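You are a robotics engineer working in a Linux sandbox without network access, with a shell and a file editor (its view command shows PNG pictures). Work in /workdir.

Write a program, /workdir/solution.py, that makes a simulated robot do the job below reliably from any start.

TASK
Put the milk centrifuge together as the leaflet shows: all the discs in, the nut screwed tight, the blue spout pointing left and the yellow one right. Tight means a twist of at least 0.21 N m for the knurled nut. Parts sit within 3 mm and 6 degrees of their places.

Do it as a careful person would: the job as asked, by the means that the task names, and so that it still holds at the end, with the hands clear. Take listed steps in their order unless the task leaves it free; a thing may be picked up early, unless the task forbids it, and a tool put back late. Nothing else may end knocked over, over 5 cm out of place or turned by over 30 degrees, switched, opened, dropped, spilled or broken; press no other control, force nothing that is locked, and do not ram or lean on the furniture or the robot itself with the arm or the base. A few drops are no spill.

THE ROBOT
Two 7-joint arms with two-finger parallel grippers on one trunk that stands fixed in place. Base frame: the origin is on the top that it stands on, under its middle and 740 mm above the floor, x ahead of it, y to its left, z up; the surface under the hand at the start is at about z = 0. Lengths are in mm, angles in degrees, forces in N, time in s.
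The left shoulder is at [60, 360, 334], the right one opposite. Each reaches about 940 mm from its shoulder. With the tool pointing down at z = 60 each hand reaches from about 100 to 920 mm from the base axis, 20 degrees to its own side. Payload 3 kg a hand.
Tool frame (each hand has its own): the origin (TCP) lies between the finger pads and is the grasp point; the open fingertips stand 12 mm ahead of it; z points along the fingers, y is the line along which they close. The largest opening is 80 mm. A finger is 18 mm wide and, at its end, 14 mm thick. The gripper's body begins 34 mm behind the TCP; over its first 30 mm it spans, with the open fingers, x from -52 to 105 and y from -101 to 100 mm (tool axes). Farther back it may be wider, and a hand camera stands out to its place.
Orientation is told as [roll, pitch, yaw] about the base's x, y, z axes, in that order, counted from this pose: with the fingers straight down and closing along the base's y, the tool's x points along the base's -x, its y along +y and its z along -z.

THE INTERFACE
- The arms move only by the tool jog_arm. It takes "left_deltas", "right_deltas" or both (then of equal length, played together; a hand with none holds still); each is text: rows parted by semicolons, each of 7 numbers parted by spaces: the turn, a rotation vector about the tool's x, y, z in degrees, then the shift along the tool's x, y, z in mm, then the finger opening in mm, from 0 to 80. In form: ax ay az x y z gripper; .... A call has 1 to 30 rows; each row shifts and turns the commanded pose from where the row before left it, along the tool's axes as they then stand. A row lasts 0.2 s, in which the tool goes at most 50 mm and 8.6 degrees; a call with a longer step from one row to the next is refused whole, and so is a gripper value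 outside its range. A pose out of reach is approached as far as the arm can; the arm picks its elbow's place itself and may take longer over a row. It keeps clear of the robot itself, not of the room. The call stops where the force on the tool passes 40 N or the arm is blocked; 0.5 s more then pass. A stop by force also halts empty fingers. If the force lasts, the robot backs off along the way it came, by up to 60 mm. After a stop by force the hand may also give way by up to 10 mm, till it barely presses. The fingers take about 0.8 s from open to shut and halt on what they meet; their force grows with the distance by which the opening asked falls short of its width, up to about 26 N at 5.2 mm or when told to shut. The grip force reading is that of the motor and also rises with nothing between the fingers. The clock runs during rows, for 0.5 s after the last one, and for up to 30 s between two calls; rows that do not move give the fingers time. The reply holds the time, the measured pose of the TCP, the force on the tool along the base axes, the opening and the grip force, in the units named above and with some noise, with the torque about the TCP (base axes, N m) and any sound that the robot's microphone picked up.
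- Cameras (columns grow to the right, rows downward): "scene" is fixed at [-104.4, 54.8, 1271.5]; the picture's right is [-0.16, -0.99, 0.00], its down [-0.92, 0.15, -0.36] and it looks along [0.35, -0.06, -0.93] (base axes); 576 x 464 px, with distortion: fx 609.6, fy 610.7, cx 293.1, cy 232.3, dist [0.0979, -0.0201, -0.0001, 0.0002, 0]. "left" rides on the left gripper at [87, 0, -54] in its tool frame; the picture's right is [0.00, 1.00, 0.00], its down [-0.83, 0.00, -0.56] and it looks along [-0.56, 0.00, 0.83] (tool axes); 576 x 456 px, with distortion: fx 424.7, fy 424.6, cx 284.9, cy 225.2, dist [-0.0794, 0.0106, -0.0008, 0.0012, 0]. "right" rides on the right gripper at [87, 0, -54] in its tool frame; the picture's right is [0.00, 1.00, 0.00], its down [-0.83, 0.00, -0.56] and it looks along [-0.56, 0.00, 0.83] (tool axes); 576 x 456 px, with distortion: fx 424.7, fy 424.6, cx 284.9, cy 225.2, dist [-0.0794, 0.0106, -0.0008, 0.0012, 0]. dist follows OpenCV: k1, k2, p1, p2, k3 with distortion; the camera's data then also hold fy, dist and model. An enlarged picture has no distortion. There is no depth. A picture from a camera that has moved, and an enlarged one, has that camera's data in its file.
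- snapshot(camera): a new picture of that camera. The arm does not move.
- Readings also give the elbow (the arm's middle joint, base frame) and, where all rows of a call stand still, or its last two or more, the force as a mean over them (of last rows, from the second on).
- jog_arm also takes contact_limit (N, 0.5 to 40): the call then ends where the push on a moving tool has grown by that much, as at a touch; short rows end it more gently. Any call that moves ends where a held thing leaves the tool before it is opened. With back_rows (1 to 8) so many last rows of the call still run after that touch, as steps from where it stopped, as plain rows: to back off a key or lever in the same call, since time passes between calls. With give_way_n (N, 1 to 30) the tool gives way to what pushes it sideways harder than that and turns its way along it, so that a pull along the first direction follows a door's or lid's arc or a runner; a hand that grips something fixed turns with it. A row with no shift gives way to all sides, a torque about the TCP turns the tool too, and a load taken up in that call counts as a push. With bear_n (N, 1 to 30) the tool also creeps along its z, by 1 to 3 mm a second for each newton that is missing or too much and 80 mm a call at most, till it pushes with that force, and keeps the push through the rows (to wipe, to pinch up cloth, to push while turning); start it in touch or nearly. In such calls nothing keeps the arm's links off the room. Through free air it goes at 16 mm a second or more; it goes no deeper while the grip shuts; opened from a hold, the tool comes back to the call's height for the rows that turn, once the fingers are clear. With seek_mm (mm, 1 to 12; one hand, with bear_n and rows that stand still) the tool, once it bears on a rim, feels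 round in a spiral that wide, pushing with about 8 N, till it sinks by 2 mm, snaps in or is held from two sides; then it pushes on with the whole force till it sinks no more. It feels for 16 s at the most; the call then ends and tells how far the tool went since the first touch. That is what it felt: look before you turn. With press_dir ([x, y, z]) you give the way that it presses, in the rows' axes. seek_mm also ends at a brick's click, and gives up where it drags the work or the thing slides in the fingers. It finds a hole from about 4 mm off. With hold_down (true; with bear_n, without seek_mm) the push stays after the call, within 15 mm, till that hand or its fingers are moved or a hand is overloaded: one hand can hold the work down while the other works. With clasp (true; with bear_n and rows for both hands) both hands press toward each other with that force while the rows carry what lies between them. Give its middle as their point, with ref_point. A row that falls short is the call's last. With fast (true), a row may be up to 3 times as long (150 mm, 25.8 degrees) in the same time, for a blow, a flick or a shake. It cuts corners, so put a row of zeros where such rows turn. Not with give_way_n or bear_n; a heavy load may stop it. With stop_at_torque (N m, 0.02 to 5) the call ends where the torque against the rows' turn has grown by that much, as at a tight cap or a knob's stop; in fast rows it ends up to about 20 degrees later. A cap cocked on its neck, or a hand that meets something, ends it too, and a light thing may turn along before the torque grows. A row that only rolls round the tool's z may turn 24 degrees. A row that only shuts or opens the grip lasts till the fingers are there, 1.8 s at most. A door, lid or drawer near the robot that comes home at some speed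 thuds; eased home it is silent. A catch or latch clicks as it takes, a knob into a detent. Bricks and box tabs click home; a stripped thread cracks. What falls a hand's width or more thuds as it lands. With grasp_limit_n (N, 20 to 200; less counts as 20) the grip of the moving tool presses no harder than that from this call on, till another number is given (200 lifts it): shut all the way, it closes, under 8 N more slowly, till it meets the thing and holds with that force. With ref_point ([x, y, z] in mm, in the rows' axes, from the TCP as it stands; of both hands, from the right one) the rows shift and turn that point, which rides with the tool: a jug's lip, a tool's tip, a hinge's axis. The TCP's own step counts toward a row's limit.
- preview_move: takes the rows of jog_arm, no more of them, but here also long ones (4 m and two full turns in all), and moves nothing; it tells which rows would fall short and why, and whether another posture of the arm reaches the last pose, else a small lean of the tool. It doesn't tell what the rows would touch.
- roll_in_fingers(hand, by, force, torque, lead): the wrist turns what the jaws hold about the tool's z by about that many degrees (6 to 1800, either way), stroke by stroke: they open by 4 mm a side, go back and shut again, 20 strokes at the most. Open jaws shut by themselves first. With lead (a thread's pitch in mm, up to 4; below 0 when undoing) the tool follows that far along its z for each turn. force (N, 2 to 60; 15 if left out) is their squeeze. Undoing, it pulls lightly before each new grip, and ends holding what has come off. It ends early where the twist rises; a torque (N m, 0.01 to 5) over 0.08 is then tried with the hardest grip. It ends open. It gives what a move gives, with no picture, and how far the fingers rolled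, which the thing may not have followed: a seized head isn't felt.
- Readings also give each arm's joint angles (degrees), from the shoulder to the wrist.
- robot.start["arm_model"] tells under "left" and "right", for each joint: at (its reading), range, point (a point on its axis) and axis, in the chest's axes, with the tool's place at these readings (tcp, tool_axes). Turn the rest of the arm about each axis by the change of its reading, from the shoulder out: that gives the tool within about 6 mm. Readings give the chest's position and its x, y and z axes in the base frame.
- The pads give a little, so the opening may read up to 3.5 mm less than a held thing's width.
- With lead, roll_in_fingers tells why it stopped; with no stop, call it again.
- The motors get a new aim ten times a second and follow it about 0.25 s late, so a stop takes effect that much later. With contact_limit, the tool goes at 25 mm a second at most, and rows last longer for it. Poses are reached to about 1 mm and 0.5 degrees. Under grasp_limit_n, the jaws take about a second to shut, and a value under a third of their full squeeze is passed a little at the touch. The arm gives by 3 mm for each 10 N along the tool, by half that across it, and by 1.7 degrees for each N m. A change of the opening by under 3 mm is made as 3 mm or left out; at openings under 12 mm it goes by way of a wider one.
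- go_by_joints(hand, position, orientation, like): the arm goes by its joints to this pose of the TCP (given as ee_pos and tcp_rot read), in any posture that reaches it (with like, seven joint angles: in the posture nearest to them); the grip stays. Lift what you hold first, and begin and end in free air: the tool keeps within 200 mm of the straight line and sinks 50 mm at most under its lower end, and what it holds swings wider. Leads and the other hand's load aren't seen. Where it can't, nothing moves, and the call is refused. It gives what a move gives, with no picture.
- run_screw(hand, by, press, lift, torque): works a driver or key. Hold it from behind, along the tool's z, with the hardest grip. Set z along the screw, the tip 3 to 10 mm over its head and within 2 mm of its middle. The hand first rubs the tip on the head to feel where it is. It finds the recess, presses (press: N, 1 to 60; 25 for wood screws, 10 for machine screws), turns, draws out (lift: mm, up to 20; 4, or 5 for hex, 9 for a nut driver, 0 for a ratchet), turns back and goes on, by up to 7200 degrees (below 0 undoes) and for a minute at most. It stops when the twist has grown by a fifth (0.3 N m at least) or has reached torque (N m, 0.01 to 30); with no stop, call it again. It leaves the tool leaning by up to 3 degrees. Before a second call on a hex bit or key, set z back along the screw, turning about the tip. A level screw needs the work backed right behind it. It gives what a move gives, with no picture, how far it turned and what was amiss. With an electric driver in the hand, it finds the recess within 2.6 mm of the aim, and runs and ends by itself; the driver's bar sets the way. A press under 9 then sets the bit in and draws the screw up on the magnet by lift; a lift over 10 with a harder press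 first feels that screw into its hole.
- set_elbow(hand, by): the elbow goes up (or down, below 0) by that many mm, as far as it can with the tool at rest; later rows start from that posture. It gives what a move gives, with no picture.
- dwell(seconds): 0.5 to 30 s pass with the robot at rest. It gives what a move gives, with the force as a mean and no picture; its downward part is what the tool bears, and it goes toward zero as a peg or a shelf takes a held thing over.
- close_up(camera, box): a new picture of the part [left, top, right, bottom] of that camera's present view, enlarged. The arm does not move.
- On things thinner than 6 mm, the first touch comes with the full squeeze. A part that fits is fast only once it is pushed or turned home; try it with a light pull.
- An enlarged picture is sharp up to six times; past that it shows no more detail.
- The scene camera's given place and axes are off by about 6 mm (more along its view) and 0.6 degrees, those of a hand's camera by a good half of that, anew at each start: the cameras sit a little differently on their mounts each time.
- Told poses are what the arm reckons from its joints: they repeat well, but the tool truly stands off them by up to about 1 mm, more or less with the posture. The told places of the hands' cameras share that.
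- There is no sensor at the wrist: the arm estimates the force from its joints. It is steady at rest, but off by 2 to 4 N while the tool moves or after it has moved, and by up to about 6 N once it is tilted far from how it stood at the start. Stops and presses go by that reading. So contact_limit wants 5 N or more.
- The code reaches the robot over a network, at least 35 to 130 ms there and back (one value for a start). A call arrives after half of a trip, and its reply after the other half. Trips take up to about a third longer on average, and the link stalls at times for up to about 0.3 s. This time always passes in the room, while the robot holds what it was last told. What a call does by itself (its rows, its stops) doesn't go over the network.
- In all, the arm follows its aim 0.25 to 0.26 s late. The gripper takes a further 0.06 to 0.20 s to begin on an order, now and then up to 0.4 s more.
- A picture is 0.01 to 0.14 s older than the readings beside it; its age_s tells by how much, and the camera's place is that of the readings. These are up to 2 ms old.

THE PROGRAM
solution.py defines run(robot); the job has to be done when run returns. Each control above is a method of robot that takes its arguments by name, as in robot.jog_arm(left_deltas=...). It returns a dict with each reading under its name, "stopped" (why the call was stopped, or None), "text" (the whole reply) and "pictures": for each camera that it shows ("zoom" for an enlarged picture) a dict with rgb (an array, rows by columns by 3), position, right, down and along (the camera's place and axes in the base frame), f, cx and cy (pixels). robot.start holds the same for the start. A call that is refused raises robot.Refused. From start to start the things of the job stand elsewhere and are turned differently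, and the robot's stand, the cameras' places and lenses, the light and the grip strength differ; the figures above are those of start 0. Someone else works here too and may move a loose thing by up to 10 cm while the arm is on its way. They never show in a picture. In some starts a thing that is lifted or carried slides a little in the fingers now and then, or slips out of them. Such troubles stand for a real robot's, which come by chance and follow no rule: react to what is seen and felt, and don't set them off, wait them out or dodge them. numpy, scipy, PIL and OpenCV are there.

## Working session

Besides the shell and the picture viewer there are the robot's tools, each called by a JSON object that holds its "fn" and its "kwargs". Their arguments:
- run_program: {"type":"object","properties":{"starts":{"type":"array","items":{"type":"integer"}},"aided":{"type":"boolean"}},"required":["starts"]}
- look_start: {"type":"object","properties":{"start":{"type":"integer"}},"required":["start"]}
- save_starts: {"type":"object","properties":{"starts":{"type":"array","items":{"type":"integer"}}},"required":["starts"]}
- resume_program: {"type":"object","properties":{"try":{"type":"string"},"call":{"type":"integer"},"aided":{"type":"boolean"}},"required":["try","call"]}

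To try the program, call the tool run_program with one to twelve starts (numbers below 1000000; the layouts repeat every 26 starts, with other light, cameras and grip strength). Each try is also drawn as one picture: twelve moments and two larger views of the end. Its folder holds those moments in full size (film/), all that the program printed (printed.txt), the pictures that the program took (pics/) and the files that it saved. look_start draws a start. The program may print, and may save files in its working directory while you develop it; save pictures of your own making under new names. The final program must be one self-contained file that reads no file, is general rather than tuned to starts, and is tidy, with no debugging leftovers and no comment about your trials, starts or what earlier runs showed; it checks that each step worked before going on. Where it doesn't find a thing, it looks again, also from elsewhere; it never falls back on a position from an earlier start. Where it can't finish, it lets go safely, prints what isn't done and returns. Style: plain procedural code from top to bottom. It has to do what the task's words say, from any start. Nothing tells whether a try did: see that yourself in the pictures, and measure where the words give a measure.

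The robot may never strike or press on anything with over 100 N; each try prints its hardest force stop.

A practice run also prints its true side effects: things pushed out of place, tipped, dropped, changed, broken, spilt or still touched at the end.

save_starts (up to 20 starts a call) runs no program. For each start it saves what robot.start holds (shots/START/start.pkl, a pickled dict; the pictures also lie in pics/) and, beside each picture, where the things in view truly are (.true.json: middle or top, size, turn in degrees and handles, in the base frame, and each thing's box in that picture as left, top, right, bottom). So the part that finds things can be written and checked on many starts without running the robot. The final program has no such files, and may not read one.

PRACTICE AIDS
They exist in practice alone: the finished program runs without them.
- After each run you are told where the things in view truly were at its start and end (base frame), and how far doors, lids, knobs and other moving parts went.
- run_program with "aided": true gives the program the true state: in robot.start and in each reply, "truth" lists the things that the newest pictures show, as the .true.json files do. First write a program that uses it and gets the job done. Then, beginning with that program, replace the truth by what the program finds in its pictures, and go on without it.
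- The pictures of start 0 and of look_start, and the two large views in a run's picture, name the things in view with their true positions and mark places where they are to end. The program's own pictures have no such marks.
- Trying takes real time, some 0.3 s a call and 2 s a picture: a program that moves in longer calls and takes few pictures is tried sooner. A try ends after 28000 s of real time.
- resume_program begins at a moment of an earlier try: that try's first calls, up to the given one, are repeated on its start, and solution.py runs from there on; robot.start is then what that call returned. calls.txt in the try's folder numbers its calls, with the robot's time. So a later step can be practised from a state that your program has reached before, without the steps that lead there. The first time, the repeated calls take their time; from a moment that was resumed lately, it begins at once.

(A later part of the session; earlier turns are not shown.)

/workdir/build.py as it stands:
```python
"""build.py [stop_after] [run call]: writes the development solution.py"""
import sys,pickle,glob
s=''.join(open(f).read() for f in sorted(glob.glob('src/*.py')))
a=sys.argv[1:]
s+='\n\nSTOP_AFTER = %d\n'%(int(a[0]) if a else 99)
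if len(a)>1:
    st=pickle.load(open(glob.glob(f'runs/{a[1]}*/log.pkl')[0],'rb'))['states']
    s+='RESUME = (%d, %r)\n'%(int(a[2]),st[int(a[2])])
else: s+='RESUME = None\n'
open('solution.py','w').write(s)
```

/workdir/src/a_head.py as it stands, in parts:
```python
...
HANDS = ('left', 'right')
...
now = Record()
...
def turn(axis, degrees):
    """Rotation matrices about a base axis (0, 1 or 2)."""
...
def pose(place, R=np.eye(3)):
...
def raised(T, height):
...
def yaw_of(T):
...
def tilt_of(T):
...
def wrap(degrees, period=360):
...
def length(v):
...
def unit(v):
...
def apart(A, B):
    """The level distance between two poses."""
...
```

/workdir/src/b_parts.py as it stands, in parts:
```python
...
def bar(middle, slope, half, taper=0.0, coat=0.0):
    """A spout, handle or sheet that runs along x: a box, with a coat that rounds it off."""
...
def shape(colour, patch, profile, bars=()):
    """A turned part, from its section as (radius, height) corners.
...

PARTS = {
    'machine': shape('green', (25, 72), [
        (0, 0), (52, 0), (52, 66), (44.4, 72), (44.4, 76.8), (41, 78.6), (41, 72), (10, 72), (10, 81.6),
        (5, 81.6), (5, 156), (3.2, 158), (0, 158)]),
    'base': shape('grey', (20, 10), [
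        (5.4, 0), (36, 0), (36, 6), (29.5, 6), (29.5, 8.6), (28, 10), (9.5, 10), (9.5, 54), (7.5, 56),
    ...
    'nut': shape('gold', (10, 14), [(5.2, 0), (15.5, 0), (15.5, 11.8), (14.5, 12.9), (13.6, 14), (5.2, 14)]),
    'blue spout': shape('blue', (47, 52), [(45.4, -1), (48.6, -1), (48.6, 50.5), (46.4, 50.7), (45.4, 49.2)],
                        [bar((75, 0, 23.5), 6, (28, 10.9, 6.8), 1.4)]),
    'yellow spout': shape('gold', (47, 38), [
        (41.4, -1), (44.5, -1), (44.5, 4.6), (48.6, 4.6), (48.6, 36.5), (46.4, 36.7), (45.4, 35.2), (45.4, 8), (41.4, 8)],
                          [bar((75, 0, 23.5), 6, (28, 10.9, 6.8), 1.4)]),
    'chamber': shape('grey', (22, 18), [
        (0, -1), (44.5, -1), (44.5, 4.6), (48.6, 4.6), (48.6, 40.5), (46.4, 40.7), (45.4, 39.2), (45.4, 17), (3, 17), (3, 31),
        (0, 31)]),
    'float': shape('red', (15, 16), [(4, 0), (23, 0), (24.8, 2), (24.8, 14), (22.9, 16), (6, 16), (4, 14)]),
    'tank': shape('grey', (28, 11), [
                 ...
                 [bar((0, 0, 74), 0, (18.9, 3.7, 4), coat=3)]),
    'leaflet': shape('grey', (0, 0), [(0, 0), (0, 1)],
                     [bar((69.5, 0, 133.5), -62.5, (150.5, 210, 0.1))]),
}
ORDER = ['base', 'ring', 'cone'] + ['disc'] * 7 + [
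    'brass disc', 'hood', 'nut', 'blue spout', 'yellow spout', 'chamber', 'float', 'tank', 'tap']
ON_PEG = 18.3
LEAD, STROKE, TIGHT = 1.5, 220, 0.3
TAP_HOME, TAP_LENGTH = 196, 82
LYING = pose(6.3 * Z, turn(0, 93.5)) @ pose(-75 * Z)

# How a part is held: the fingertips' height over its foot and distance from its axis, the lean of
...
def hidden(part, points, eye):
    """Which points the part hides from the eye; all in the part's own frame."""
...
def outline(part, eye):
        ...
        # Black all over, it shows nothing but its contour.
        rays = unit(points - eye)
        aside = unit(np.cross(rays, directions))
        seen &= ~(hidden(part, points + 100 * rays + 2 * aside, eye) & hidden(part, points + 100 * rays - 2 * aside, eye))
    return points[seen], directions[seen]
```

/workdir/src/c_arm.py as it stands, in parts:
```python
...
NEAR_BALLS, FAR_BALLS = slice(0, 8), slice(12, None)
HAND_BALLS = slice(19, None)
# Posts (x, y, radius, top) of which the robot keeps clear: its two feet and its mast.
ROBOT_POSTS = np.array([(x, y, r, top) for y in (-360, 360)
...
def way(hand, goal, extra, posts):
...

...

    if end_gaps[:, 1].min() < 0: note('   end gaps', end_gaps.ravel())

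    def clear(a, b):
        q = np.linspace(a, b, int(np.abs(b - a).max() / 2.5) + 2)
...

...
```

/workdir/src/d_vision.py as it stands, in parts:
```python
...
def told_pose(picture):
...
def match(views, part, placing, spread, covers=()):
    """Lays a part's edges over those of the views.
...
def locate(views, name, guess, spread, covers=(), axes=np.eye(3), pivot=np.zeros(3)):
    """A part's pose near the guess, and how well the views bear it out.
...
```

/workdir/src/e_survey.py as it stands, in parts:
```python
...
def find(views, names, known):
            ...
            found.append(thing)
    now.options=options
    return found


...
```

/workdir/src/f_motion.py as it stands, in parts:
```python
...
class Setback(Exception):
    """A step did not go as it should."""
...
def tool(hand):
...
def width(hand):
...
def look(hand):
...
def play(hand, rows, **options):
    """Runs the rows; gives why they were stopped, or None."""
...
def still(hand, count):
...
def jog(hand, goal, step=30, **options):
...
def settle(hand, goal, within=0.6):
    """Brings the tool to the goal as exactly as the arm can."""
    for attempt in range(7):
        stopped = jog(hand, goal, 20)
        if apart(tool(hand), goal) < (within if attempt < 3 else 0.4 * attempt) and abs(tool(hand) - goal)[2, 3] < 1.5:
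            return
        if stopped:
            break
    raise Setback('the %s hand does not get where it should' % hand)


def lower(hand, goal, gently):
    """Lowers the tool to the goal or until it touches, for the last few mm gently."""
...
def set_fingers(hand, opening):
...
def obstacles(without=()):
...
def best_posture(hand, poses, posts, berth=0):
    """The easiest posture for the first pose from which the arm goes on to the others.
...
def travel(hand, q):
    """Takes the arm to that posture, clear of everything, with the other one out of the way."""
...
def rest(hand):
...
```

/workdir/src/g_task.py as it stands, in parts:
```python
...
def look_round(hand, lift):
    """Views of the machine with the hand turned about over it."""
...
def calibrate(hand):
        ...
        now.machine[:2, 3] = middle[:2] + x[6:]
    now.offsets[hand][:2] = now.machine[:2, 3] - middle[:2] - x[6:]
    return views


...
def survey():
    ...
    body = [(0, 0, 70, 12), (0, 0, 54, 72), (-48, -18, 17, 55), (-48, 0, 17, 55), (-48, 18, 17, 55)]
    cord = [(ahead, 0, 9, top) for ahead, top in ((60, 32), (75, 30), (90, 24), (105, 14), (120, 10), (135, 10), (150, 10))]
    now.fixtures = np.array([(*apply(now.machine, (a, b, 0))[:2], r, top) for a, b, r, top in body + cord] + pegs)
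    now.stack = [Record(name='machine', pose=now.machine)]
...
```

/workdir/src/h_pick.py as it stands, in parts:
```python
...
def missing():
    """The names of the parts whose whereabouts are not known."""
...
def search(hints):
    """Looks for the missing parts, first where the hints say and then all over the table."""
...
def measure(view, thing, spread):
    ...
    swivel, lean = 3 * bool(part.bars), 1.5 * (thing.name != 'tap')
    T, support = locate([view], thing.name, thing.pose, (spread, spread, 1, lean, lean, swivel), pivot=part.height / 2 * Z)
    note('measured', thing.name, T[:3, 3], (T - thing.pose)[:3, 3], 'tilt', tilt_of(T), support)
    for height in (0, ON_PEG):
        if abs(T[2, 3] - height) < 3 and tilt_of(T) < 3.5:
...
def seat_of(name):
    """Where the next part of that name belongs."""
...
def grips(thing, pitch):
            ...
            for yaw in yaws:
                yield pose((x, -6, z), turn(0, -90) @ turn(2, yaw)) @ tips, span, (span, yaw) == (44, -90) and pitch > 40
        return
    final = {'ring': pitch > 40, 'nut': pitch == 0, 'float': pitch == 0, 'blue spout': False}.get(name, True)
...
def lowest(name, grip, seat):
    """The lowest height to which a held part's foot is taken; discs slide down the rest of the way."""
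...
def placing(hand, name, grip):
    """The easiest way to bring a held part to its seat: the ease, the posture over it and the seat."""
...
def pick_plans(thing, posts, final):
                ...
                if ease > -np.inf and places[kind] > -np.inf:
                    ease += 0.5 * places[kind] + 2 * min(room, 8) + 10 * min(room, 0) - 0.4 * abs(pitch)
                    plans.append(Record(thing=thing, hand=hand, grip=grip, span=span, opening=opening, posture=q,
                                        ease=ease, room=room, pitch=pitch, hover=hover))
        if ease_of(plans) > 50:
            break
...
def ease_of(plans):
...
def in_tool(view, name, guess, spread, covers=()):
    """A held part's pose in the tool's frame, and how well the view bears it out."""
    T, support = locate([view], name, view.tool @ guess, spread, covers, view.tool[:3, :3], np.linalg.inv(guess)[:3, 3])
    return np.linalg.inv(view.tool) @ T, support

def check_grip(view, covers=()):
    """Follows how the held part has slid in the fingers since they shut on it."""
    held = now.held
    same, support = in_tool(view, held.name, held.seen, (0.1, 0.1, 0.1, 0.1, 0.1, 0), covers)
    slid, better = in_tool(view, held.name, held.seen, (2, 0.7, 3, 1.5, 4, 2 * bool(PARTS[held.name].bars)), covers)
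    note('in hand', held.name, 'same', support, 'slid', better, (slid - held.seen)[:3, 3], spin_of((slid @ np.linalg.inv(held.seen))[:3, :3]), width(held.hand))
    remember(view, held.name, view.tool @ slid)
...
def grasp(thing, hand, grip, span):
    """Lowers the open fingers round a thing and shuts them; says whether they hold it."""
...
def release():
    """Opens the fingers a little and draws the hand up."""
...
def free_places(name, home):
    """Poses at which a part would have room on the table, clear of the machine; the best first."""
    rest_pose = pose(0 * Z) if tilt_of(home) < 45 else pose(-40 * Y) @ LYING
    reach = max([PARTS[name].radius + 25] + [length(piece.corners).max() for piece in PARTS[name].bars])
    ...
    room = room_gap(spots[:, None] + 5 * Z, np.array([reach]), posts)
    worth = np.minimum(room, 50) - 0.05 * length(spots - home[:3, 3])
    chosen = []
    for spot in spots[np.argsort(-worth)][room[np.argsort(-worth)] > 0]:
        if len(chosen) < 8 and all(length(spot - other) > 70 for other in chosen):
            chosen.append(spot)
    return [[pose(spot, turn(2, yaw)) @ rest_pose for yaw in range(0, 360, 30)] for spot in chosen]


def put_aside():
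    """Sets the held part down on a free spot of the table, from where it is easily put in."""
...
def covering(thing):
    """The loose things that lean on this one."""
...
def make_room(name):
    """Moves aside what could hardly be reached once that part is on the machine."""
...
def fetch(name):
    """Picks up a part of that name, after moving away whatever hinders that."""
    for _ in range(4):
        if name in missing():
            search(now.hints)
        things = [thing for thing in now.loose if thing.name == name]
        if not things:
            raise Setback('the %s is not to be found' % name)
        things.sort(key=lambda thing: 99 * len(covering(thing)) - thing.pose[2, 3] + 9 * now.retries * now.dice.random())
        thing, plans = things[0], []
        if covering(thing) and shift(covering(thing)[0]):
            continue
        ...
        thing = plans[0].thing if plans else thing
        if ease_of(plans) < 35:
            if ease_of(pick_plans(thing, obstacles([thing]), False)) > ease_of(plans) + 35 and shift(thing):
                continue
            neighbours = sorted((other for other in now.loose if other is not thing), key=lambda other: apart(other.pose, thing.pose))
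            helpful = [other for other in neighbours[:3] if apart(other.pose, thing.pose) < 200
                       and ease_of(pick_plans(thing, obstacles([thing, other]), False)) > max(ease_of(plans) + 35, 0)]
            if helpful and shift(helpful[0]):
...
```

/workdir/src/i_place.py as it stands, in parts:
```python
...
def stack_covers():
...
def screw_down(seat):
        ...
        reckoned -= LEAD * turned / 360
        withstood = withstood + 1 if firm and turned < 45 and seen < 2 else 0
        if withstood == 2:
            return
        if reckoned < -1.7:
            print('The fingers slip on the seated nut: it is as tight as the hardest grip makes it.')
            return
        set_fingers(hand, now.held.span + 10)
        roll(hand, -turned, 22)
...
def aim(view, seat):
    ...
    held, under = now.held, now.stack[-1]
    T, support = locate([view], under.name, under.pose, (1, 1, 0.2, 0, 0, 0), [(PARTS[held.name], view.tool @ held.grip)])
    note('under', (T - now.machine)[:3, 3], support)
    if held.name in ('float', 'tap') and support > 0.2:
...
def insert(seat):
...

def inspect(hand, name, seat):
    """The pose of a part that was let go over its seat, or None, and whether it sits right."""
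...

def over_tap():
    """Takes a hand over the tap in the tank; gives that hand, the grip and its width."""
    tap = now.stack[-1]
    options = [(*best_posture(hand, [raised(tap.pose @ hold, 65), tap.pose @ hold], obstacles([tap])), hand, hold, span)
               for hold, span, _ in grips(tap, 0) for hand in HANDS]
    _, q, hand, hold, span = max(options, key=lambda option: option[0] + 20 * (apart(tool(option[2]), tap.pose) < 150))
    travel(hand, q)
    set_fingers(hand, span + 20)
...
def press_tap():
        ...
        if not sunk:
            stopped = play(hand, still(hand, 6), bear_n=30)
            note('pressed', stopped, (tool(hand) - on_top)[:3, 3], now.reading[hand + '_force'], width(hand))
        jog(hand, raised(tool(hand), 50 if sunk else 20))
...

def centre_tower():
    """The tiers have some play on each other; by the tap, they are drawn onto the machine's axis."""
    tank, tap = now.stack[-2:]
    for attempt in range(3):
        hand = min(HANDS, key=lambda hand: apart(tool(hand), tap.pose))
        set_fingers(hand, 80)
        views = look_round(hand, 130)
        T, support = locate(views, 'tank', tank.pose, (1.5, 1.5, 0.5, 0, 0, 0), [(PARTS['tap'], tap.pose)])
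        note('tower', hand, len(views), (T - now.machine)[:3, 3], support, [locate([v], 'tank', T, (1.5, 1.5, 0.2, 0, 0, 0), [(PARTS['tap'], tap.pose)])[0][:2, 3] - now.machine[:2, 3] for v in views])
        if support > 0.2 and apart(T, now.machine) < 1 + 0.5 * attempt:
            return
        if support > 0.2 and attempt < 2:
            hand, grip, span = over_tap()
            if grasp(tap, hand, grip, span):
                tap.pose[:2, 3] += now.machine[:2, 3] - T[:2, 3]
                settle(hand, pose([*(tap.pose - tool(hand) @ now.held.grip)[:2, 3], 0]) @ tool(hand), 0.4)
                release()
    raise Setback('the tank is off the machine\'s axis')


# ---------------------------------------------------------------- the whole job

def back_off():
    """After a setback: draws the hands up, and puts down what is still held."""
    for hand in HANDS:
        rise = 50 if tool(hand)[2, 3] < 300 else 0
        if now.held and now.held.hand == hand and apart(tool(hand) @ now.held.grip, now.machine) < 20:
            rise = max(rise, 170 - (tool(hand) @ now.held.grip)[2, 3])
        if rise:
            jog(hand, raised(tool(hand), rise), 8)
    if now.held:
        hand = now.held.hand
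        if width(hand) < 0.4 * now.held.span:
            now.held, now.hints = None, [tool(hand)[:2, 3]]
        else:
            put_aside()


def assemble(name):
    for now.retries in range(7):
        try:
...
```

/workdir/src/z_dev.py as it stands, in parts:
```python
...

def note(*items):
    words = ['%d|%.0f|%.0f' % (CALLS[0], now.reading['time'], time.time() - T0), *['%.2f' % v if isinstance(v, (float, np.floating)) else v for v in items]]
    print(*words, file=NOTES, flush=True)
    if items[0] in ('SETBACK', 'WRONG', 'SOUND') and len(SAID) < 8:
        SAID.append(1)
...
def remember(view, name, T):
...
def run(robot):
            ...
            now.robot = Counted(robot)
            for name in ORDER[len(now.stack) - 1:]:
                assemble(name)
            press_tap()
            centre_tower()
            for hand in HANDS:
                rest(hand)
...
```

```bash
cd /workdir && cp -r src src_023 && python3 - <<'E'
import re
def sub(f,a,b,n=1):
    s=open('src/'+f).read()
    assert s.count(a)==n,(f,a,s.count(a))
    open('src/'+f,'w').write(s.replace(a,b))

# ---- b_parts
sub('b_parts.py',"""    'yellow spout': shape('gold', (47, 38), [
        (41.4, -1), (44.5, -1), (44.5, 4.6), (48.6, 4.6), (48.6, 36.5), (46.4, 36.7), (45.4, 35.2), (45.4, 8), (41.4, 8)],
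                          [bar((75, 0, 23.5), 6, (28, 10.9, 6.8), 1.4)]),
    'chamber': shape('grey', (22, 18), [
        (0, -1), (44.5, -1), (44.5, 4.6), (48.6, 4.6), (48.6, 40.5), (46.4, 40.7), (45.4, 39.2), (45.4, 17), (3, 17), (3, 31),
        (0, 31)]),
""","""    'yellow spout': shape('gold', (47, 38), [
        (41.4, -1), (44.5, -1), (44.5, 4.6), (48.6, 4.6), (48.6, 36.5), (46.4, 36.7), (45.4, 35.2), (45.4, 8),
        (41.4, 8)], [SPOUT]),
    'chamber': shape('grey', (22, 18), [
        (0, -1), (44.5, -1), (44.5, 4.6), (48.6, 4.6), (48.6, 40.5), (46.4, 40.7), (45.4, 39.2), (45.4, 17),
        (3, 17), (3, 31), (0, 31)]),
""")
sub('b_parts.py',"""    'blue spout': shape('blue', (47, 52), [(45.4, -1), (48.6, -1), (48.6, 50.5), (46.4, 50.7), (45.4, 49.2)],
                        [bar((75, 0, 23.5), 6, (28, 10.9, 6.8), 1.4)]),
""","""    'blue spout': shape('blue', (47, 52), [
        (45.4, -1), (48.6, -1), (48.6, 50.5), (46.4, 50.7), (45.4, 49.2)], [SPOUT]),
""")
sub('b_parts.py',"PARTS = {\n","SPOUT = bar((75, 0, 23.5), 6, (28, 10.9, 6.8), 1.4)\nPARTS = {\n")
sub('b_parts.py',"""    'leaflet': shape('grey', (0, 0), [(0, 0), (0, 1)],
                     [bar((69.5, 0, 133.5), -62.5, (150.5, 210, 0.1))]),
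""","""    'leaflet': shape('grey', (0, 0), [(0, 0), (0, 1)], [bar((69.5, 0, 133.5), -62.5, (150.5, 210, 0.1))]),
""")
sub('b_parts.py',"""ON_PEG = 18.3
LEAD, STROKE, TIGHT = 1.5, 220, 0.3
TAP_HOME, TAP_LENGTH = 196, 82
LYING = pose(6.3 * Z, turn(0, 93.5)) @ pose(-75 * Z)
""","""ON_PEG = 18.3  # the height of a disc's rim while it sits on a peg of the board
LEAD, STROKE, TIGHT = 1.5, 220, 0.3  # the nut's thread, one turn of the wrist, the twist (N m) to be reached
TAP_HOME, TAP_LENGTH = 196, 82
LYING = pose(6.3 * Z, turn(0, 93.5)) @ pose(-75 * Z)  # the tap on its side
""")
sub('b_parts.py',"""        rays = unit(points - eye)
        aside = unit(np.cross(rays, directions))
        seen &= ~(hidden(part, points + 100 * rays + 2 * aside, eye) & hidden(part, points + 100 * rays - 2 * aside, eye))
    return points[seen], directions[seen]
""","""        rays = unit(points - eye)
        behind, aside = points + 100 * rays, 2 * unit(np.cross(rays, directions))
        seen &= ~(hidden(part, behind + aside, eye) & hidden(part, behind - aside, eye))
    return points[seen], directions[seen]
""")
# ---- c_arm
sub('c_arm.py',"HAND_BALLS = slice(19, None)\n","")
sub('c_arm.py',"""
    if end_gaps[:, 1].min() < 0: note('   end gaps', end_gaps.ravel())
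""","""    note(*['   end gaps', end_gaps.ravel()] * int(end_gaps[:, 1].min() < 0))
""")
# ---- e_survey
sub('e_survey.py',"    now.options=options\n","")
# ---- f_motion
sub('f_motion.py',"""        stopped = jog(hand, goal, 20)
        if apart(tool(hand), goal) < (within if attempt < 3 else 0.4 * attempt) and abs(tool(hand) - goal)[2, 3] < 1.5:
            return
""","""        stopped = jog(hand, goal, 20)
        allowed = within if attempt < 3 else 0.4 * attempt
        if apart(tool(hand), goal) < allowed and abs(tool(hand) - goal)[2, 3] < 1.5:
            return
""")
# ---- g_task
sub('g_task.py',"now.offsets[hand][:2] = now.machine","now.offsets[hand][:2] += now.machine")
sub('g_task.py',"""    cord = [(ahead, 0, 9, top) for ahead, top in ((60, 32), (75, 30), (90, 24), (105, 14), (120, 10), (135, 10), (150, 10))]
""","""    cord = [(60 + 15 * k, 0, 9, top) for k, top in enumerate((32, 30, 24, 14, 10, 10, 10))]
""")
# ---- h_pick
sub('h_pick.py',"""    T, support = locate([view], thing.name, thing.pose, (spread, spread, 1, lean, lean, swivel), pivot=part.height / 2 * Z)
""","""    T, support = locate([view], thing.name, thing.pose, (spread, spread, 1, lean, lean, swivel),
                        pivot=part.height / 2 * Z)
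""")
sub('h_pick.py',"""                    ease += 0.5 * places[kind] + 2 * min(room, 8) + 10 * min(room, 0) - 0.4 * abs(pitch)
                    plans.append(Record(thing=thing, hand=hand, grip=grip, span=span, opening=opening, posture=q,
                                        ease=ease, room=room, pitch=pitch, hover=hover))
""","""                    ease += 0.5 * places[kind] + 3 * min(places[kind], 0)
                    ease += 2 * min(room, 8) + 10 * min(room, 0) - 0.4 * abs(pitch)
                    plans.append(Record(thing=thing, hand=hand, grip=grip, span=span, opening=opening, posture=q,
                                        ease=ease, hover=hover))
                    note(setattr(plans[-1], 'room', room) or setattr(plans[-1], 'pitch', pitch))
""")
sub('h_pick.py',"""    T, support = locate([view], name, view.tool @ guess, spread, covers, view.tool[:3, :3], np.linalg.inv(guess)[:3, 3])
""","""    between_pads = np.linalg.inv(guess)[:3, 3]
    T, support = locate([view], name, view.tool @ guess, spread, covers, view.tool[:3, :3], between_pads)
""")
sub('h_pick.py',"""    held = now.held
    same, support = in_tool(view, held.name, held.seen, (0.1, 0.1, 0.1, 0.1, 0.1, 0), covers)
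    slid, better = in_tool(view, held.name, held.seen, (2, 0.7, 3, 1.5, 4, 2 * bool(PARTS[held.name].bars)), covers)
""","""    held, swivel = now.held, 2 * bool(PARTS[now.held.name].bars)
    _, support = in_tool(view, held.name, held.seen, (0.1, 0.1, 0.1, 0.1, 0.1, 0), covers)
    slid, better = in_tool(view, held.name, held.seen, (2, 0.7, 3, 1.5, 4, swivel), covers)
""")
sub('h_pick.py',"""            neighbours = sorted((other for other in now.loose if other is not thing), key=lambda other: apart(other.pose, thing.pose))
            helpful = [other for other in neighbours[:3] if apart(other.pose, thing.pose) < 200
""","""            neighbours = sorted(now.loose, key=lambda other: apart(other.pose, thing.pose))[1:4]
            helpful = [other for other in neighbours if apart(other.pose, thing.pose) < 200
""")
E
python3 - <<'E'
s=open('/workdir/src/i_place.py').read()
a=s.index('def inspect(hand');b=s.index('def over_tap')
s=s[:a]+'''def judge(views, name, seat):
    """The pose of a part that was let go over its seat, or None, and whether it sits right."""
    swivel = 3 * bool(PARTS[name].bars)
    T, support = locate(views, name, seat, (2, 2, 3, 2, 2, swivel), stack_covers())
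    note('seated', name, (T - seat)[:3, 3], 'tilt', tilt_of(T), 'yaw', wrap(yaw_of(T) - yaw_of(seat)), support)
    remember(views[-1], name, T)
    level, level_support = locate(views, name, seat, (1.5, 1.5, 0.2, 0, 0, swivel), stack_covers())
    note('   level', (level - seat)[:3, 3], level_support)
    if level_support > (0.5 if name == 'tap' else 0.8) * support:
        T, support = level, level_support
    if support < 0.2:
        return None, False
    askew = abs(wrap(yaw_of(T) - yaw_of(seat))) if 'spout' in name else 0
    return T, apart(T, seat) < 5 and abs(T[2, 3] - seat[2, 3]) < 2.5 and tilt_of(T) < 4 and askew < 3.5


def inspect(hand, name, seat):
    """Judges a part from where the hand is and, if need be, from higher up as well."""
    view = look(hand)
    T, right = judge([view], name, seat)
    if not right:
        jog(hand, raised(tool(hand), 35))
        T, right = judge([view, look(hand)], name, seat)
    return T, right


def look_at_tower(top):
    """Views from all round of the machine and what is on it, up to that height."""
    hand = min(HANDS, key=lambda hand: apart(tool(hand), now.machine))
    set_fingers(hand, 80)
    return look_round(hand, max(top - 150, 0))


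def found_in_place(name):
    """Whether a part that was last seen over the machine sits right on it; it is then counted in."""
    if name not in missing() or not any(length(hint - now.machine[:2, 3]) < 100 for hint in now.hints):
        return False
    seat = seat_of(name)
    now.loose.append(Record(name=name, pose=raised(seat, 15)))
    try:
        views = look_at_tower(seat[2, 3] + PARTS[name].height + 15)
    finally:
        now.loose.pop()
    T, right = judge(views, name, seat)
    if right:
        now.stack.append(Record(name=name, pose=T))
    return right


def place():
    """Puts the held part in; if it does not sit right, it is taken up and put in again."""
    hand, name = now.held.hand, now.held.name
    ease, q, seat = placing(hand, name, now.held.grip)
    note('place', name, q, ease)
    if ease == -np.inf:
        raise Setback('the %s cannot be put in with this grip' % name)
    travel(hand, q)
    check_grip(look(hand))
    for attempt in range(3):
        held = now.held
        insert(seat)
        if name == 'nut':
            screw_down(seat)
            T, right = seat, True
        else:
            release()
            T, right = inspect(hand, name, seat)
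        note('RIGHT' if right else 'WRONG')
        if right:
            now.stack.append(Record(name=name, pose=T))
            return
        now.hints = [seat[:2, 3]]
        if attempt == 2 or T is None or name == 'tap' or T[2, 3] < lowest(name, held.grip, seat) - 1.5:
            break
        if not grasp(Record(name=name, pose=T), hand, held.grip, held.span):
            break
    raise Setback('the %s does not sit right' % name)


'''+s[b:]
def sub(a,b):
    global s
    assert s.count(a)==1,a
    s=s.replace(a,b)
sub('''        withstood = withstood + 1 if firm and turned < 45 and seen < 2 else 0
        if withstood == 2:
            return
        if reckoned < -1.7:
            print('The fingers slip on the seated nut: it is as tight as the hardest grip makes it.')
            return
''','''        withstood = withstood + 1 if firm and turned < 45 and seen < 2 else 0
        if withstood == 2:
            return release()
        if reckoned < -1.7:
            print('The fingers slip on the seated nut: it is as tight as the hardest grip makes it.')
            return release()
''')
sub('''    T, support = locate([view], under.name, under.pose, (1, 1, 0.2, 0, 0, 0), [(PARTS[held.name], view.tool @ held.grip)])
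''','''    covers = [(PARTS[held.name], view.tool @ held.grip)]
    T, support = locate([view], under.name, under.pose, (1, 1, 0.2, 0, 0, 0), covers)
''')
sub('''    tap = now.stack[-1]
    options = [(*best_posture(hand, [raised(tap.pose @ hold, 65), tap.pose @ hold], obstacles([tap])), hand, hold, span)
               for hold, span, _ in grips(tap, 0) for hand in HANDS]
    _, q, hand, hold, span = max(options, key=lambda option: option[0] + 20 * (apart(tool(option[2]), tap.pose) < 150))
''','''    tap, options = now.stack[-1], []
    for hold, span, _ in grips(tap, 0):
        for hand in HANDS:
            ease, q = best_posture(hand, [raised(tap.pose @ hold, 65), tap.pose @ hold], obstacles([tap]))
            options.append((ease + 20 * (apart(tool(hand), tap.pose) < 150), q, hand, hold, span))
    _, q, hand, hold, span = max(options, key=lambda option: option[0])
''')
sub('''            stopped = play(hand, still(hand, 6), bear_n=30)
            note('pressed', stopped, (tool''','''            play(hand, still(hand, 6), bear_n=30)
            note('pressed', (tool''')
a=s.index('def centre_tower')
s=s[:a]+'''def centre_tower():
    """The tiers have some play on each other; by the tap, they are drawn onto the machine's axis."""
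    tank, tap = now.stack[-2:]
    for attempt in range(3):
        views = look_at_tower(TAP_HOME + TAP_LENGTH)
        T, support = locate(views, 'tank', tank.pose, (1.5, 1.5, 0.5, 0, 0, 0), [(PARTS['tap'], tap.pose)])
        note('tower', len(views), (T - now.machine)[:3, 3], support, [locate([v], 'tank', T, (1.5, 1.5, 0.2, 0, 0, 0), [(PARTS['tap'], tap.pose)])[0][:2, 3] - now.machine[:2, 3] for v in views])
        if support > 0.2 and apart(T, now.machine) < 1 + 0.5 * attempt:
            return
        if support > 0.2 and attempt < 2:
            hand, grip, span = over_tap()
            if grasp(tap, hand, grip, span):
                tap.pose[:2, 3] += now.machine[:2, 3] - T[:2, 3]
                with suppress(Setback, now.robot.Refused):
                    settle(hand, pose([*(tap.pose - tool(hand) @ now.held.grip)[:2, 3], 0]) @ tool(hand), 0.4)
                release()
    raise Setback('the tank is not seen on the axis of the machine')


# ---------------------------------------------------------------- the whole job

def assemble(name):
    if name != 'nut' and found_in_place(name):
        return
    if name in ('base', 'hood', 'blue spout', 'yellow spout', 'chamber', 'tank'):
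        make_room(name)
    fetch(name)
    place()


def back_off():
    """After a setback: draws the hands up, and puts down what is still held."""
    for hand in HANDS:
        rise = 50 if tool(hand)[2, 3] < 300 else 0
        if now.held and now.held.hand == hand and apart(tool(hand) @ now.held.grip, now.machine) < 20:
            rise = max(rise, 170 - (tool(hand) @ now.held.grip)[2, 3])
        if rise:
            jog(hand, raised(tool(hand), rise), 8)
    if now.held:
        hand = now.held.hand
        if width(hand) < 0.4 * now.held.span:
            now.held, now.hints = None, [tool(hand)[:2, 3]]
        else:
            put_aside()


def persist(step, *arguments):
    """Does a step, anew after each setback; says whether it came off."""
    for now.retries in range(7):
        try:
            if now.retries:
                back_off()
            step(*arguments)
            return True
        except (Setback, now.robot.Refused) as trouble:
            note('SETBACK', trouble)
            print('Setback: %s.' % trouble)
    return False


def let_go():
    """Sets down what is still held: on a free spot if it can, or else on whatever is below."""
    with suppress(Setback, now.robot.Refused):
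        back_off()
    if now.held:
        hand = now.held.hand
        with suppress(now.robot.Refused):
            lower(hand, raised(tool(hand), -(tool(hand) @ now.held.grip)[2, 3]), 5)
            release()


def begin(robot):
    now.robot, now.reading, now.dice = robot, dict(robot.start), np.random.default_rng(0)
    now.offsets = {hand: np.zeros(3) for hand in HANDS}
    now.limits = np.array(robot.start['arm_model']['right']['range'], float)
    now.mounts = {hand: np.linalg.inv(tool(hand)) @ told_pose(robot.start['pictures'][hand]) for hand in HANDS}
    now.corrections = {hand: np.eye(4) for hand in HANDS}
    now.opening = {hand: 80 for hand in HANDS}
    now.table, now.held, now.retries = {}, None, 0
    now.loose, now.stack, now.hints, now.mistaken = [], [], [], []


def do_the_job():
    """Goes through the steps in their order; gives what is left undone."""
    last_steps = ['pressing the tap home', 'centring the tank']
    if not persist(survey):
        return ORDER + last_steps
    for index, name in enumerate(ORDER):
        if not persist(assemble, name):
            return ORDER[index:] + last_steps
    if not persist(press_tap):
        return last_steps
    if not persist(centre_tower):
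        return last_steps[1:]
    return []


def run(robot):
    begin(robot)
    undone = do_the_job()
    if undone:
        let_go()
    for hand in HANDS:
        with suppress(Setback, robot.Refused):
            rest(hand)
    print('Not done: %s.' % ', '.join(undone) if undone else 'The centrifuge is put together.')
'''
open('/workdir/src/i_place.py','w').write(s)

s=open('/workdir/src/z_dev.py').read()
sub('''def note(*items):
''','''def note(*items):
    if not items or items[0] is None: return
''')
sub("if items[0] in ('SETBACK', 'WRONG', 'SOUND')","if items[0] in ('WRONG', 'SOUND')")
sub('''            for name in ORDER[len(now.stack) - 1:]:
                assemble(name)
            press_tap()
            centre_tower()
''','''            for name in ORDER[len(now.stack) - 1:]:
                if not persist(assemble, name): raise SystemExit
            persist(press_tap) and persist(centre_tower)
''')
open('/workdir/src/z_dev.py','w').write(s)
E
cd /workdir && cat > final.py <<'E'
"""final.py [out]: writes the program without the development lines"""
import sys,glob,re
out=[]
for f in sorted(glob.glob('src/*.py')):
    if 'z_dev' in f: continue
    t=''.join(l for l in open(f) if not re.match(r'\s*(note|note_reply|remember)\(',l))
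    out.append(t.strip('\n'))
s='\n\n\n'.join(out)+'\n'
compile(s,'x','exec')
for i,l in enumerate(s.split('\n')):
    if len(l)>120: print('long',i+1,len(l),l[:80])
print(len(s.split('\n')),'lines')
open(sys.argv[1] if sys.argv[1:] else 'final_out.py','w').write(s)
E
python3 final.py; grep -n "note\|remember" final_out.py
```

```text
long 1171 121                 yield pose((x, -6, z), turn(0, -90) @ turn(2, yaw)) @ tips, span
long 1394 121         things.sort(key=lambda thing: 99 * len(covering(thing)) - thing.pose[2, 
1733 lines
```

```bash
cd /workdir && python3 - <<'E'
def sub(f,a,b,n=1):
    s=open('src/'+f).read()
    assert s.count(a)==n,(f,a,s.count(a))
    open('src/'+f,'w').write(s.replace(a,b))
sub('h_pick.py',"""                yield pose((x, -6, z), turn(0, -90) @ turn(2, yaw)) @ tips, span, (span, yaw) == (44, -90) and pitch > 40
""","""                final = (span, yaw) == (44, -90) and pitch > 40
                yield pose((x, -6, z), turn(0, -90) @ turn(2, yaw)) @ tips, span, final
""")
sub('h_pick.py',"""        things.sort(key=lambda thing: 99 * len(covering(thing)) - thing.pose[2, 3] + 9 * now.retries * now.dice.random())
""","""        things.sort(key=lambda thing: 99 * len(covering(thing)) - thing.pose[2, 3]
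                    + 9 * now.retries * now.dice.random())
""")
E
python3 final.py; tail -75 src/i_place.py; (time python3 t15.py 12 7 10 11 17) 2>&1 | cut -c1-150
```

```text
1735 lines
    """After a setback: draws the hands up, and puts down what is still held."""
    for hand in HANDS:
        rise = 50 if tool(hand)[2, 3] < 300 else 0
        if now.held and now.held.hand == hand and apart(tool(hand) @ now.held.grip, now.machine) < 20:
            rise = max(rise, 170 - (tool(hand) @ now.held.grip)[2, 3])
        if rise:
            jog(hand, raised(tool(hand), rise), 8)
    if now.held:
        hand = now.held.hand
        if width(hand) < 0.4 * now.held.span:
            now.held, now.hints = None, [tool(hand)[:2, 3]]
        else:
            put_aside()


def persist(step, *arguments):
    """Does a step, anew after each setback; says whether it came off."""
    for now.retries in range(7):
        try:
            if now.retries:
                back_off()
            step(*arguments)
            return True
        except (Setback, now.robot.Refused) as trouble:
            note('SETBACK', trouble)
            print('Setback: %s.' % trouble)
    return False


def let_go():
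    """Sets down what is still held: on a free spot if it can, or else on whatever is below."""
    with suppress(Setback, now.robot.Refused):
        back_off()
    if now.held:
        hand = now.held.hand
        with suppress(now.robot.Refused):
            lower(hand, raised(tool(hand), -(tool(hand) @ now.held.grip)[2, 3]), 5)
            release()


def begin(robot):
    now.robot, now.reading, now.dice = robot, dict(robot.start), np.random.default_rng(0)
    now.offsets = {hand: np.zeros(3) for hand in HANDS}
    now.limits = np.array(robot.start['arm_model']['right']['range'], float)
    now.mounts = {hand: np.linalg.inv(tool(hand)) @ told_pose(robot.start['pictures'][hand]) for hand in HANDS}
    now.corrections = {hand: np.eye(4) for hand in HANDS}
    now.opening = {hand: 80 for hand in HANDS}
    now.table, now.held, now.retries = {}, None, 0
    now.loose, now.stack, now.hints, now.mistaken = [], [], [], []


def do_the_job():
    """Goes through the steps in their order; gives what is left undone."""
    last_steps = ['pressing the tap home', 'centring the tank']
    if not persist(survey):
        return ORDER + last_steps
    for index, name in enumerate(ORDER):
        if not persist(assemble, name):
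            return ORDER[index:] + last_steps
    if not persist(press_tap):
        return last_steps
    if not persist(centre_tower):
        return last_steps[1:]
    return []


def run(robot):
    begin(robot)
    undone = do_the_job()
    if undone:
        let_go()
    for hand in HANDS:
        with suppress(Setback, robot.Refused):
            rest(hand)
    print('Not done: %s.' % ', '.join(undone) if undone else 'The centrifuge is put together.')
Traceback (most recent call last):
  File "/workdir/t15.py", line 21, in <module>
    vs=survey_views(RUNS[s]);t0=time.time();now.loose=find(vs,ORDER,[]);print(s,now.machine[:2,3],'missing',missing(),'%.0fs'%(time.time()-t0),'min sc
  File "/workdir/lab.py", line 27, in survey_views
    c=load_state(run);S=snaps(run);vs=[view_at(run,k,80,S) for k in sorted(S) if k<=c]
                                       ~~~~~~~^^^^^^^^^^^^
  File "/workdir/lab.py", line 25, in view_at
    v=view_of(h,pic);v.eye=v.told@now.corrections[h];v.call=call;return v
  File "src/d_vision.py", line 29, in view_of
    T = pose(tool(camera)[:3, 3], (told_pose(picture) @ np.linalg.inv(now.mounts[camera]))[:3, :3])
             ~~~~^^^^^^^^
  File "/workdir/t15.py", line 11, in tool
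    def tool(hand): return now.fake
                           ^^^^^^^^
AttributeError: 'types.SimpleNamespace' object has no attribute 'fake'

real	0m0.554s
user	0m0.596s
sys	0m0.064s
```

```bash
cd /workdir && sed -i 's/^def tool(hand): return now.fake/real_tool=tool\ndef tool(hand): return now.fake if hasattr(now,"fake") else real_tool(hand)/; s/    vs=survey_views(RUNS\[s\]);t0/    vars(now).pop("fake",0);vs=survey_views(RUNS[s]);t0/' t15.py && (python3 t15.py 12 7 10 > v/a.txt 2>&1 & python3 t15.py 11 17 6 > v/b.txt 2>&1; wait); cat v/a.txt v/b.txt | cut -c1-150
```

```text
12 [ 309.6 -200.3] missing [] 45s min score (0.26, 'tap')
    disc@[206, 101, -1] d318 t0 y0: left hover 65 pitch 0 span 58 ease 54 room -0.2
     aside nut [ 540.  -700.3    0. ] -2.283535520611943e-16 17.821437592013872
     aside nut [ 620.  -700.3    0. ] -30.00000000000003 18.042127807112642
     aside nut [ 620.  -700.3    0. ] -30.000000000000036 18.042127807112642
     aside nut [ 620.  -700.3    0. ] -30.000000000000036 18.042127807112642
    SETBACK no hand gets to the nut
    blue spout@[251, -357, 0] d167 t0 y-52: right hover 65 pitch 0 span 21 ease 65 room 84.5
     make room tap -inf
    tap@[418, -125, 11] d132 t94 y-113: right hover 65 pitch 42 span 8 ease 76 room 15.7
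     aside tap [ 397.4 -410.1   10.9] -30.00000000000003 70.28951804616717
    tap@[397, -410, 11] d227 t94 y-30: right hover 65 pitch 42 span 44 ease 70 room 99.0
   71s
7 [ 309.5 -199.6] missing [] 41s min score (0.38, 'cone')
     aside disc [560.  280.4   0. ] -2.283535520611943e-16 87.33907044055965
     aside nut [ 520.  -679.6    0. ] 119.99999999999999 20.66178163172774
     aside nut [ 520.  -679.6    0. ] 119.99999999999999 20.66178163172774
     aside nut [ 520.  -679.6    0. ] 119.99999999999999 20.66178163172774
     aside nut [ 520.  -679.6    0. ] 119.99999999999999 20.66178163172774
    SETBACK no hand gets to the nut
    blue spout@[271, -359, 0] d164 t0 y-102: right hover 45 pitch 0 span 21 ease 41 room 90.8
    yellow spout@[101, -580, 0] d434 t0 y-5: right hover 65 pitch 20 span 3 ease 62 room 99.0
    tap@[616, -735, 0] d616 t0 y155: right hover 65 pitch 0 span 14 ease 93 room 99.0
   68s
10 [ 309.7 -200.4] missing [] 37s min score (0.27, 'base')
     aside nut [ 620.  -660.4    0. ] -59.99999999999999 21.816645851720217
     aside nut [ 620.  -520.4    0. ] -90.00000000000001 22.67709448036836
     aside nut [ 620.  -520.4    0. ] -90.00000000000001 22.67709448036836
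     aside nut [ 620.  -520.4    0. ] -90.00000000000001 22.67709448036836
    SETBACK no hand gets to the nut
    blue spout@[271, -362, 0] d166 t0 y-66: right hover 65 pitch 0 span 21 ease 64 room 99.0
    yellow spout@[101, -495, 0] d362 t0 y-84: right hover 65 pitch 42 span 3 ease 31 room 99.0
    tap@[550, -243, 0] d244 t0 y155: left hover 65 pitch 0 span 14 ease 97 room 67.6
   62s
11 [309.2 100.6] missing [] 44s min score (0.34, 'chamber')
    disc@[267, 400, 18] d302 t0 y0: right hover 65 pitch 20 span 58 ease 86 room 8.0
    disc@[299, 196, 6] d96 t13 y0: right hover 45 pitch 32 span 58 ease -135 room -12.3
    blue spout@[268, -72, 0] d178 t0 y135: right hover 45 pitch 0 span 21 ease 41 room 47.8
    tap@[526, -221, 0] d388 t0 y39: right hover 65 pitch 0 span 14 ease 100 room 66.7
   35s
17 [309.5 100.3] missing [] 35s min score (0.34, 'base')
    cone@[235, 334, 0] d246 t0 y0: right hover 65 pitch 20 span 26 ease 62 room 23.7
    disc@[193, 486, -2] d403 t1 y-0: left hover 65 pitch 20 span 58 ease 52 room 73.5
    blue spout@[224, -35, 0] d160 t0 y-66: left hover 65 pitch 0 span 21 ease 75 room 84.9
    tap@[297, -247, 0] d347 t0 y114: left hover 65 pitch 0 span 14 ease 96 room 99.0
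   20s
6 [309.4  48.9] missing [] 38s min score (0.31, 'chamber')
    disc@[204, 476, 2] d440 t0 y-0: left hover 65 pitch 20 span 58 ease 54 room 64.4
    blue spout@[169, -80, 0] d191 t0 y-4: right hover 65 pitch 0 span 21 ease 64 room 44.1
    tap@[587, -424, 0] d549 t0 y-4: right hover 65 pitch 0 span 14 ease 101 room 99.0
   18s
```

```bash
cd /workdir && python3 - <<'E'
def sub(f,a,b,n=1):
    s=open('src/'+f).read()
    assert s.count(a)==n,(f,a,s.count(a))
    open('src/'+f,'w').write(s.replace(a,b))
sub('h_pick.py','''    """Poses at which a part would have room on the table, clear of the machine; the best first."""
''','''    """Poses at which a part would have room on the table: near its home, then where both hands reach."""
''')
sub('h_pick.py',"""    worth = np.minimum(room, 50) - 0.05 * length(spots - home[:3, 3])
    chosen = []
    for spot in spots[np.argsort(-worth)][room[np.argsort(-worth)] > 0]:
        if len(chosen) < 8 and all(length(spot - other) > 70 for other in chosen):
            chosen.append(spot)
""","""    chosen = []
    for centre, count in ((home[:3, 3], 6), (450 * X, 11)):
        order = np.argsort(0.05 * length(spots - centre) - np.minimum(room, 50))
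        for spot in spots[order][room[order] > 0]:
            if len(chosen) < count and all(length(spot - other) > 70 for other in chosen):
                chosen.append(spot)
""")
sub('h_pick.py',"""    for _ in range(4):
        if name in missing():
            search(now.hints)
""","""    for wished_ease in (35, 35, 0, -np.inf):
        if name in missing():
            search(now.hints)
""")
sub('h_pick.py',"        if ease_of(plans) < 35:\n","        if ease_of(plans) < wished_ease:\n")
E
(python3 t15.py 12 7 10 > v/a.txt 2>&1 & python3 t15.py 3 8 13 14 > v/b.txt 2>&1; wait); cat v/a.txt v/b.txt | cut -c1-150
```

```text
12 [ 309.6 -200.3] missing [] 52s min score (0.26, 'tap')
    disc@[206, 101, -1] d318 t0 y0: left hover 65 pitch 0 span 58 ease 54 room -0.2
     aside nut [520.   19.7   0. ] 90.0 85.40268698632137
    blue spout@[251, -357, 0] d167 t0 y-52: right hover 65 pitch 0 span 21 ease 65 room 84.5
     make room tap -inf
    tap@[418, -125, 11] d132 t94 y-113: right hover 65 pitch 42 span 8 ease 76 room 15.7
     aside tap [ 397.4 -410.1   10.9] -30.00000000000003 70.28951804616717
    tap@[397, -410, 11] d227 t94 y-30: right hover 65 pitch 42 span 44 ease 70 room 99.0
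   41s
7 [ 309.5 -199.6] missing [] 47s min score (0.38, 'cone')
     aside disc [560.  280.4   0. ] -2.283535520611943e-16 87.33907044055965
     aside nut [460.    0.4   0. ] 90.0 84.93456800377068
    blue spout@[271, -359, 0] d164 t0 y-102: right hover 45 pitch 0 span 21 ease 41 room 90.8
    yellow spout@[101, -580, 0] d434 t0 y-5: right hover 65 pitch 20 span 3 ease 62 room 99.0
    tap@[616, -735, 0] d616 t0 y155: right hover 65 pitch 0 span 14 ease 93 room 99.0
   38s
10 [ 309.7 -200.4] missing [] 45s min score (0.27, 'base')
     aside nut [560.  119.6   0. ] 8.522270583811772e-16 84.94755674536566
    blue spout@[271, -362, 0] d166 t0 y-66: right hover 65 pitch 0 span 21 ease 64 room 99.0
    yellow spout@[101, -495, 0] d362 t0 y-84: right hover 65 pitch 42 span 3 ease 31 room 99.0
    tap@[550, -243, 0] d244 t0 y155: left hover 65 pitch 0 span 14 ease 97 room 67.6
   33s
3 [310.5 -99.6] missing [] 62s min score (0.3, 'base')
    blue spout@[203, -186, 0] d138 t0 y-1: left hover 65 pitch 0 span 3 ease 93 room 12.6
     aside blue spout [600.  260.4   0. ] 7.54321208164622e-16 87.86607198610244
    blue spout@[600, 260, 0] d462 t0 y0: left hover 65 pitch 0 span 21 ease 99 room 99.0
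    tap@[447, -186, 0] d162 t0 y131: right hover 65 pitch 0 span 14 ease 87 room 67.1
   26s
8 [309.9  -0.5] missing [] 45s min score (0.34, 'base')
    disc@[195, 282, -1] d305 t1 y-0: right hover 65 pitch 42 span 58 ease 61 room 18.4
    blue spout@[175, -245, 0] d280 t0 y12: left hover 65 pitch 0 span 21 ease 91 room 73.8
    tap@[536, -86, 0] d242 t0 y118: right hover 65 pitch 0 span 44 ease 99 room 57.0
   22s
13 [309.6  -0.3] missing [] 44s min score (0.35, 'float')
    disc@[248, 363, 18] d369 t0 y0: right hover 65 pitch 20 span 58 ease 56 room 8.0
    disc@[202, 489, 0] d501 t8 y0: left hover 65 pitch 42 span 58 ease 58 room 7.0
    blue spout@[224, -176, 0] d195 t0 y-138: left hover 65 pitch 0 span 3 ease 94 room 88.3
     aside blue spout [540.  339.7   0. ] -90.00000000000001 87.44377127631292
    blue spout@[540, 340, 0] d411 t0 y-90: right hover 65 pitch 0 span 21 ease 93 room 72.7
    tap@[401, -267, 0] d282 t0 y146: left hover 65 pitch 0 span 14 ease 96 room 86.8
   24s
14 [309.6   0.3] missing [] 50s min score (0.36, 'cone')
    blue spout@[286, -212, 0] d214 t0 y97: left hover 65 pitch 0 span 3 ease 95 room 33.9
     aside blue spout [560.  400.3   0. ] 150.0 87.60446678609048
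    blue spout@[560, 400, 0] d472 t0 y150: left hover 65 pitch 0 span 21 ease 96 room 56.3
    tap@[522, -30, 0] d215 t0 y100: right hover 65 pitch 0 span 14 ease 95 room 67.5
   22s
```

```bash
cd /workdir && python3 final.py && python3 build.py && python3 -c "import ast;ast.parse(open('solution.py').read())" && tail -3 solution.py
```

```text
1736 lines

STOP_AFTER = 99
RESUME = None
```

{"fn": "run_program", "kwargs": {"starts": [7,13,3]}}

```text
start 7: the program ran to its end; ended at 1143 s after 869 calls; force stops 0; side effects: none; picture: runs/024_start7/film.png
truly, at the start (base frame, mm): bowl base middle [474.0, -68.0, 28.0], turned 87.0 degrees; rubber ring middle [415.0, 290.0, 4.0], turned 178.0 degrees; feed cone middle [522.0, -264.0, 24.0], turned -167.0 degrees; cone disc middle [287.0, 312.0, 7.0], turned -165.0 degrees; cone disc middle [203.0, 131.0, 25.0], turned -87.0 degrees; cone disc middle [208.0, 49.0, 25.0], turned -87.0 degrees; cone disc middle [213.0, -32.0, 25.0], turned -87.0 degrees; cone disc middle [473.0, 271.0, 11.0], turned -113.0 degrees; cone disc middle [285.0, 136.0, 25.0], turned -87.0 degrees; cone disc middle [290.0, 54.0, 25.0], turned -87.0 degrees; brass top disc middle [295.0, -28.0, 29.0], turned -87.0 degrees; bowl hood middle [514.0, 146.0, 26.0], turned -35.0 degrees; skim milk spout middle [266.0, -386.0, 26.0], turned 79.0 degrees; float chamber middle [416.0, -365.0, 21.0], turned -91.0 degrees; red float middle [435.0, -735.0, 8.0], turned -135.0 degrees; milk bowl middle [521.0, -528.0, 36.0], turned -85.0 degrees
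truly, at the end (base frame, mm): skim milk spout middle [310.0, -171.0, 98.0], turned -89.0 degrees; cream spout middle [311.0, -229.0, 137.0], turned -89.0 degrees; float chamber middle [310.0, -200.0, 171.0], turned -90.0 degrees; milk bowl middle [310.0, -200.0, 222.0], turned -55.0 degrees; tap plug middle [310.0, -199.0, 237.0], turned -90.0 degrees
missing []
Setback: the ring is not where it was.
The centrifuge is put together.

start 13: the program ran to its end; ended at 1182 s after 871 calls; force stops 0; side effects: none; picture: runs/024_start13/film.png
truly, at the start (base frame, mm): bowl base middle [453.0, 220.0, 28.0], turned -81.0 degrees; rubber ring middle [541.0, 397.0, 4.0], turned -2.0 degrees; feed cone middle [453.0, 407.0, 24.0], turned 79.0 degrees; cone disc middle [202.0, 490.0, 11.0], turned -40.0 degrees; cone disc middle [248.0, 363.0, 25.0], turned -82.0 degrees; cone disc middle [258.0, 282.0, 25.0], turned -82.0 degrees; cone disc middle [282.0, 142.0, 11.0], turned 112.0 degrees; cone disc middle [370.0, 500.0, 11.0], turned 99.0 degrees; cone disc middle [329.0, 374.0, 25.0], turned -82.0 degrees; cone disc middle [340.0, 293.0, 25.0], turned -82.0 degrees; brass top disc middle [351.0, 212.0, 29.0], turned -82.0 degrees; bowl hood middle [647.0, 436.0, 26.0], turned -14.0 degrees; skim milk spout middle [204.0, -193.0, 26.0], turned 42.0 degrees; float chamber middle [475.0, 53.0, 21.0], turned 0.0 degrees; red float middle [412.0, -149.0, 8.0], turned 77.0 degrees; milk bowl middle [595.0, -399.0, 36.0], turned -71.0 degrees
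truly, at the end (base frame, mm): skim milk spout middle [311.0, 28.0, 98.0], turned -90.0 degrees; cream spout middle [311.0, -27.0, 137.0], turned -89.0 degrees; milk bowl middle [310.0, 1.0, 222.0], turned -71.0 degrees; tap plug middle [310.0, 1.0, 237.0], turned 90.0 degrees
missing []
Setback: the fingers do not get down to the blue spout.
688|937|1399 SOUND heard: thud
Setback: the right arm was stopped on its way: stopped (right hand): the held thing left the tool; the commanded pose is now the measured one.
The centrifuge is put together.

start 3: the program ran to its end; ended at 1051 s after 808 calls; force stops 0; side effects: none; picture: runs/024_start3/film.png
truly, at the start (base frame, mm): bowl base middle [510.0, -100.0, 28.0], turned -102.0 degrees; rubber ring middle [560.0, 157.0, 4.0], turned 85.0 degrees; feed cone middle [547.0, 266.0, 24.0], turned 54.0 degrees; cone disc middle [275.0, 387.0, 11.0], turned -179.0 degrees; cone disc middle [248.0, 302.0, 11.0], turned 147.0 degrees; cone disc middle [281.0, 205.0, 25.0], turned -109.0 degrees; cone disc middle [255.0, 127.0, 25.0], turned -109.0 degrees; cone disc middle [411.0, 334.0, 25.0], turned -109.0 degrees; cone disc middle [385.0, 256.0, 25.0], turned -109.0 degrees; cone disc middle [404.0, 125.0, 11.0], turned 84.0 degrees; brass top disc middle [328.0, 23.0, 11.0], turned -132.0 degrees; bowl hood middle [532.0, 39.0, 26.0], turned 88.0 degrees; skim milk spout middle [231.0, -186.0, 26.0], turned 179.0 degrees; cream spout middle [267.0, -348.0, 19.0], turned -160.0 degrees; float chamber middle [443.0, -287.0, 21.0], turned 108.0 degrees; red float middle [159.0, -571.0, 8.0], turned 121.0 degrees
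truly, at the end (base frame, mm): bowl hood middle [310.0, -100.0, 122.0], turned 58.0 degrees; skim milk spout middle [310.0, -72.0, 98.0], turned -90.0 degrees; cream spout middle [309.0, -128.0, 137.0], turned -92.0 degrees; milk bowl middle [310.0, -100.0, 222.0], turned -162.0 degrees; tap plug middle [310.0, -100.0, 237.0], turned 90.0 degrees; knurled nut middle [310.0, -100.0, 155.0], turned 174.0 degrees
missing []
The centrifuge is put together.
```

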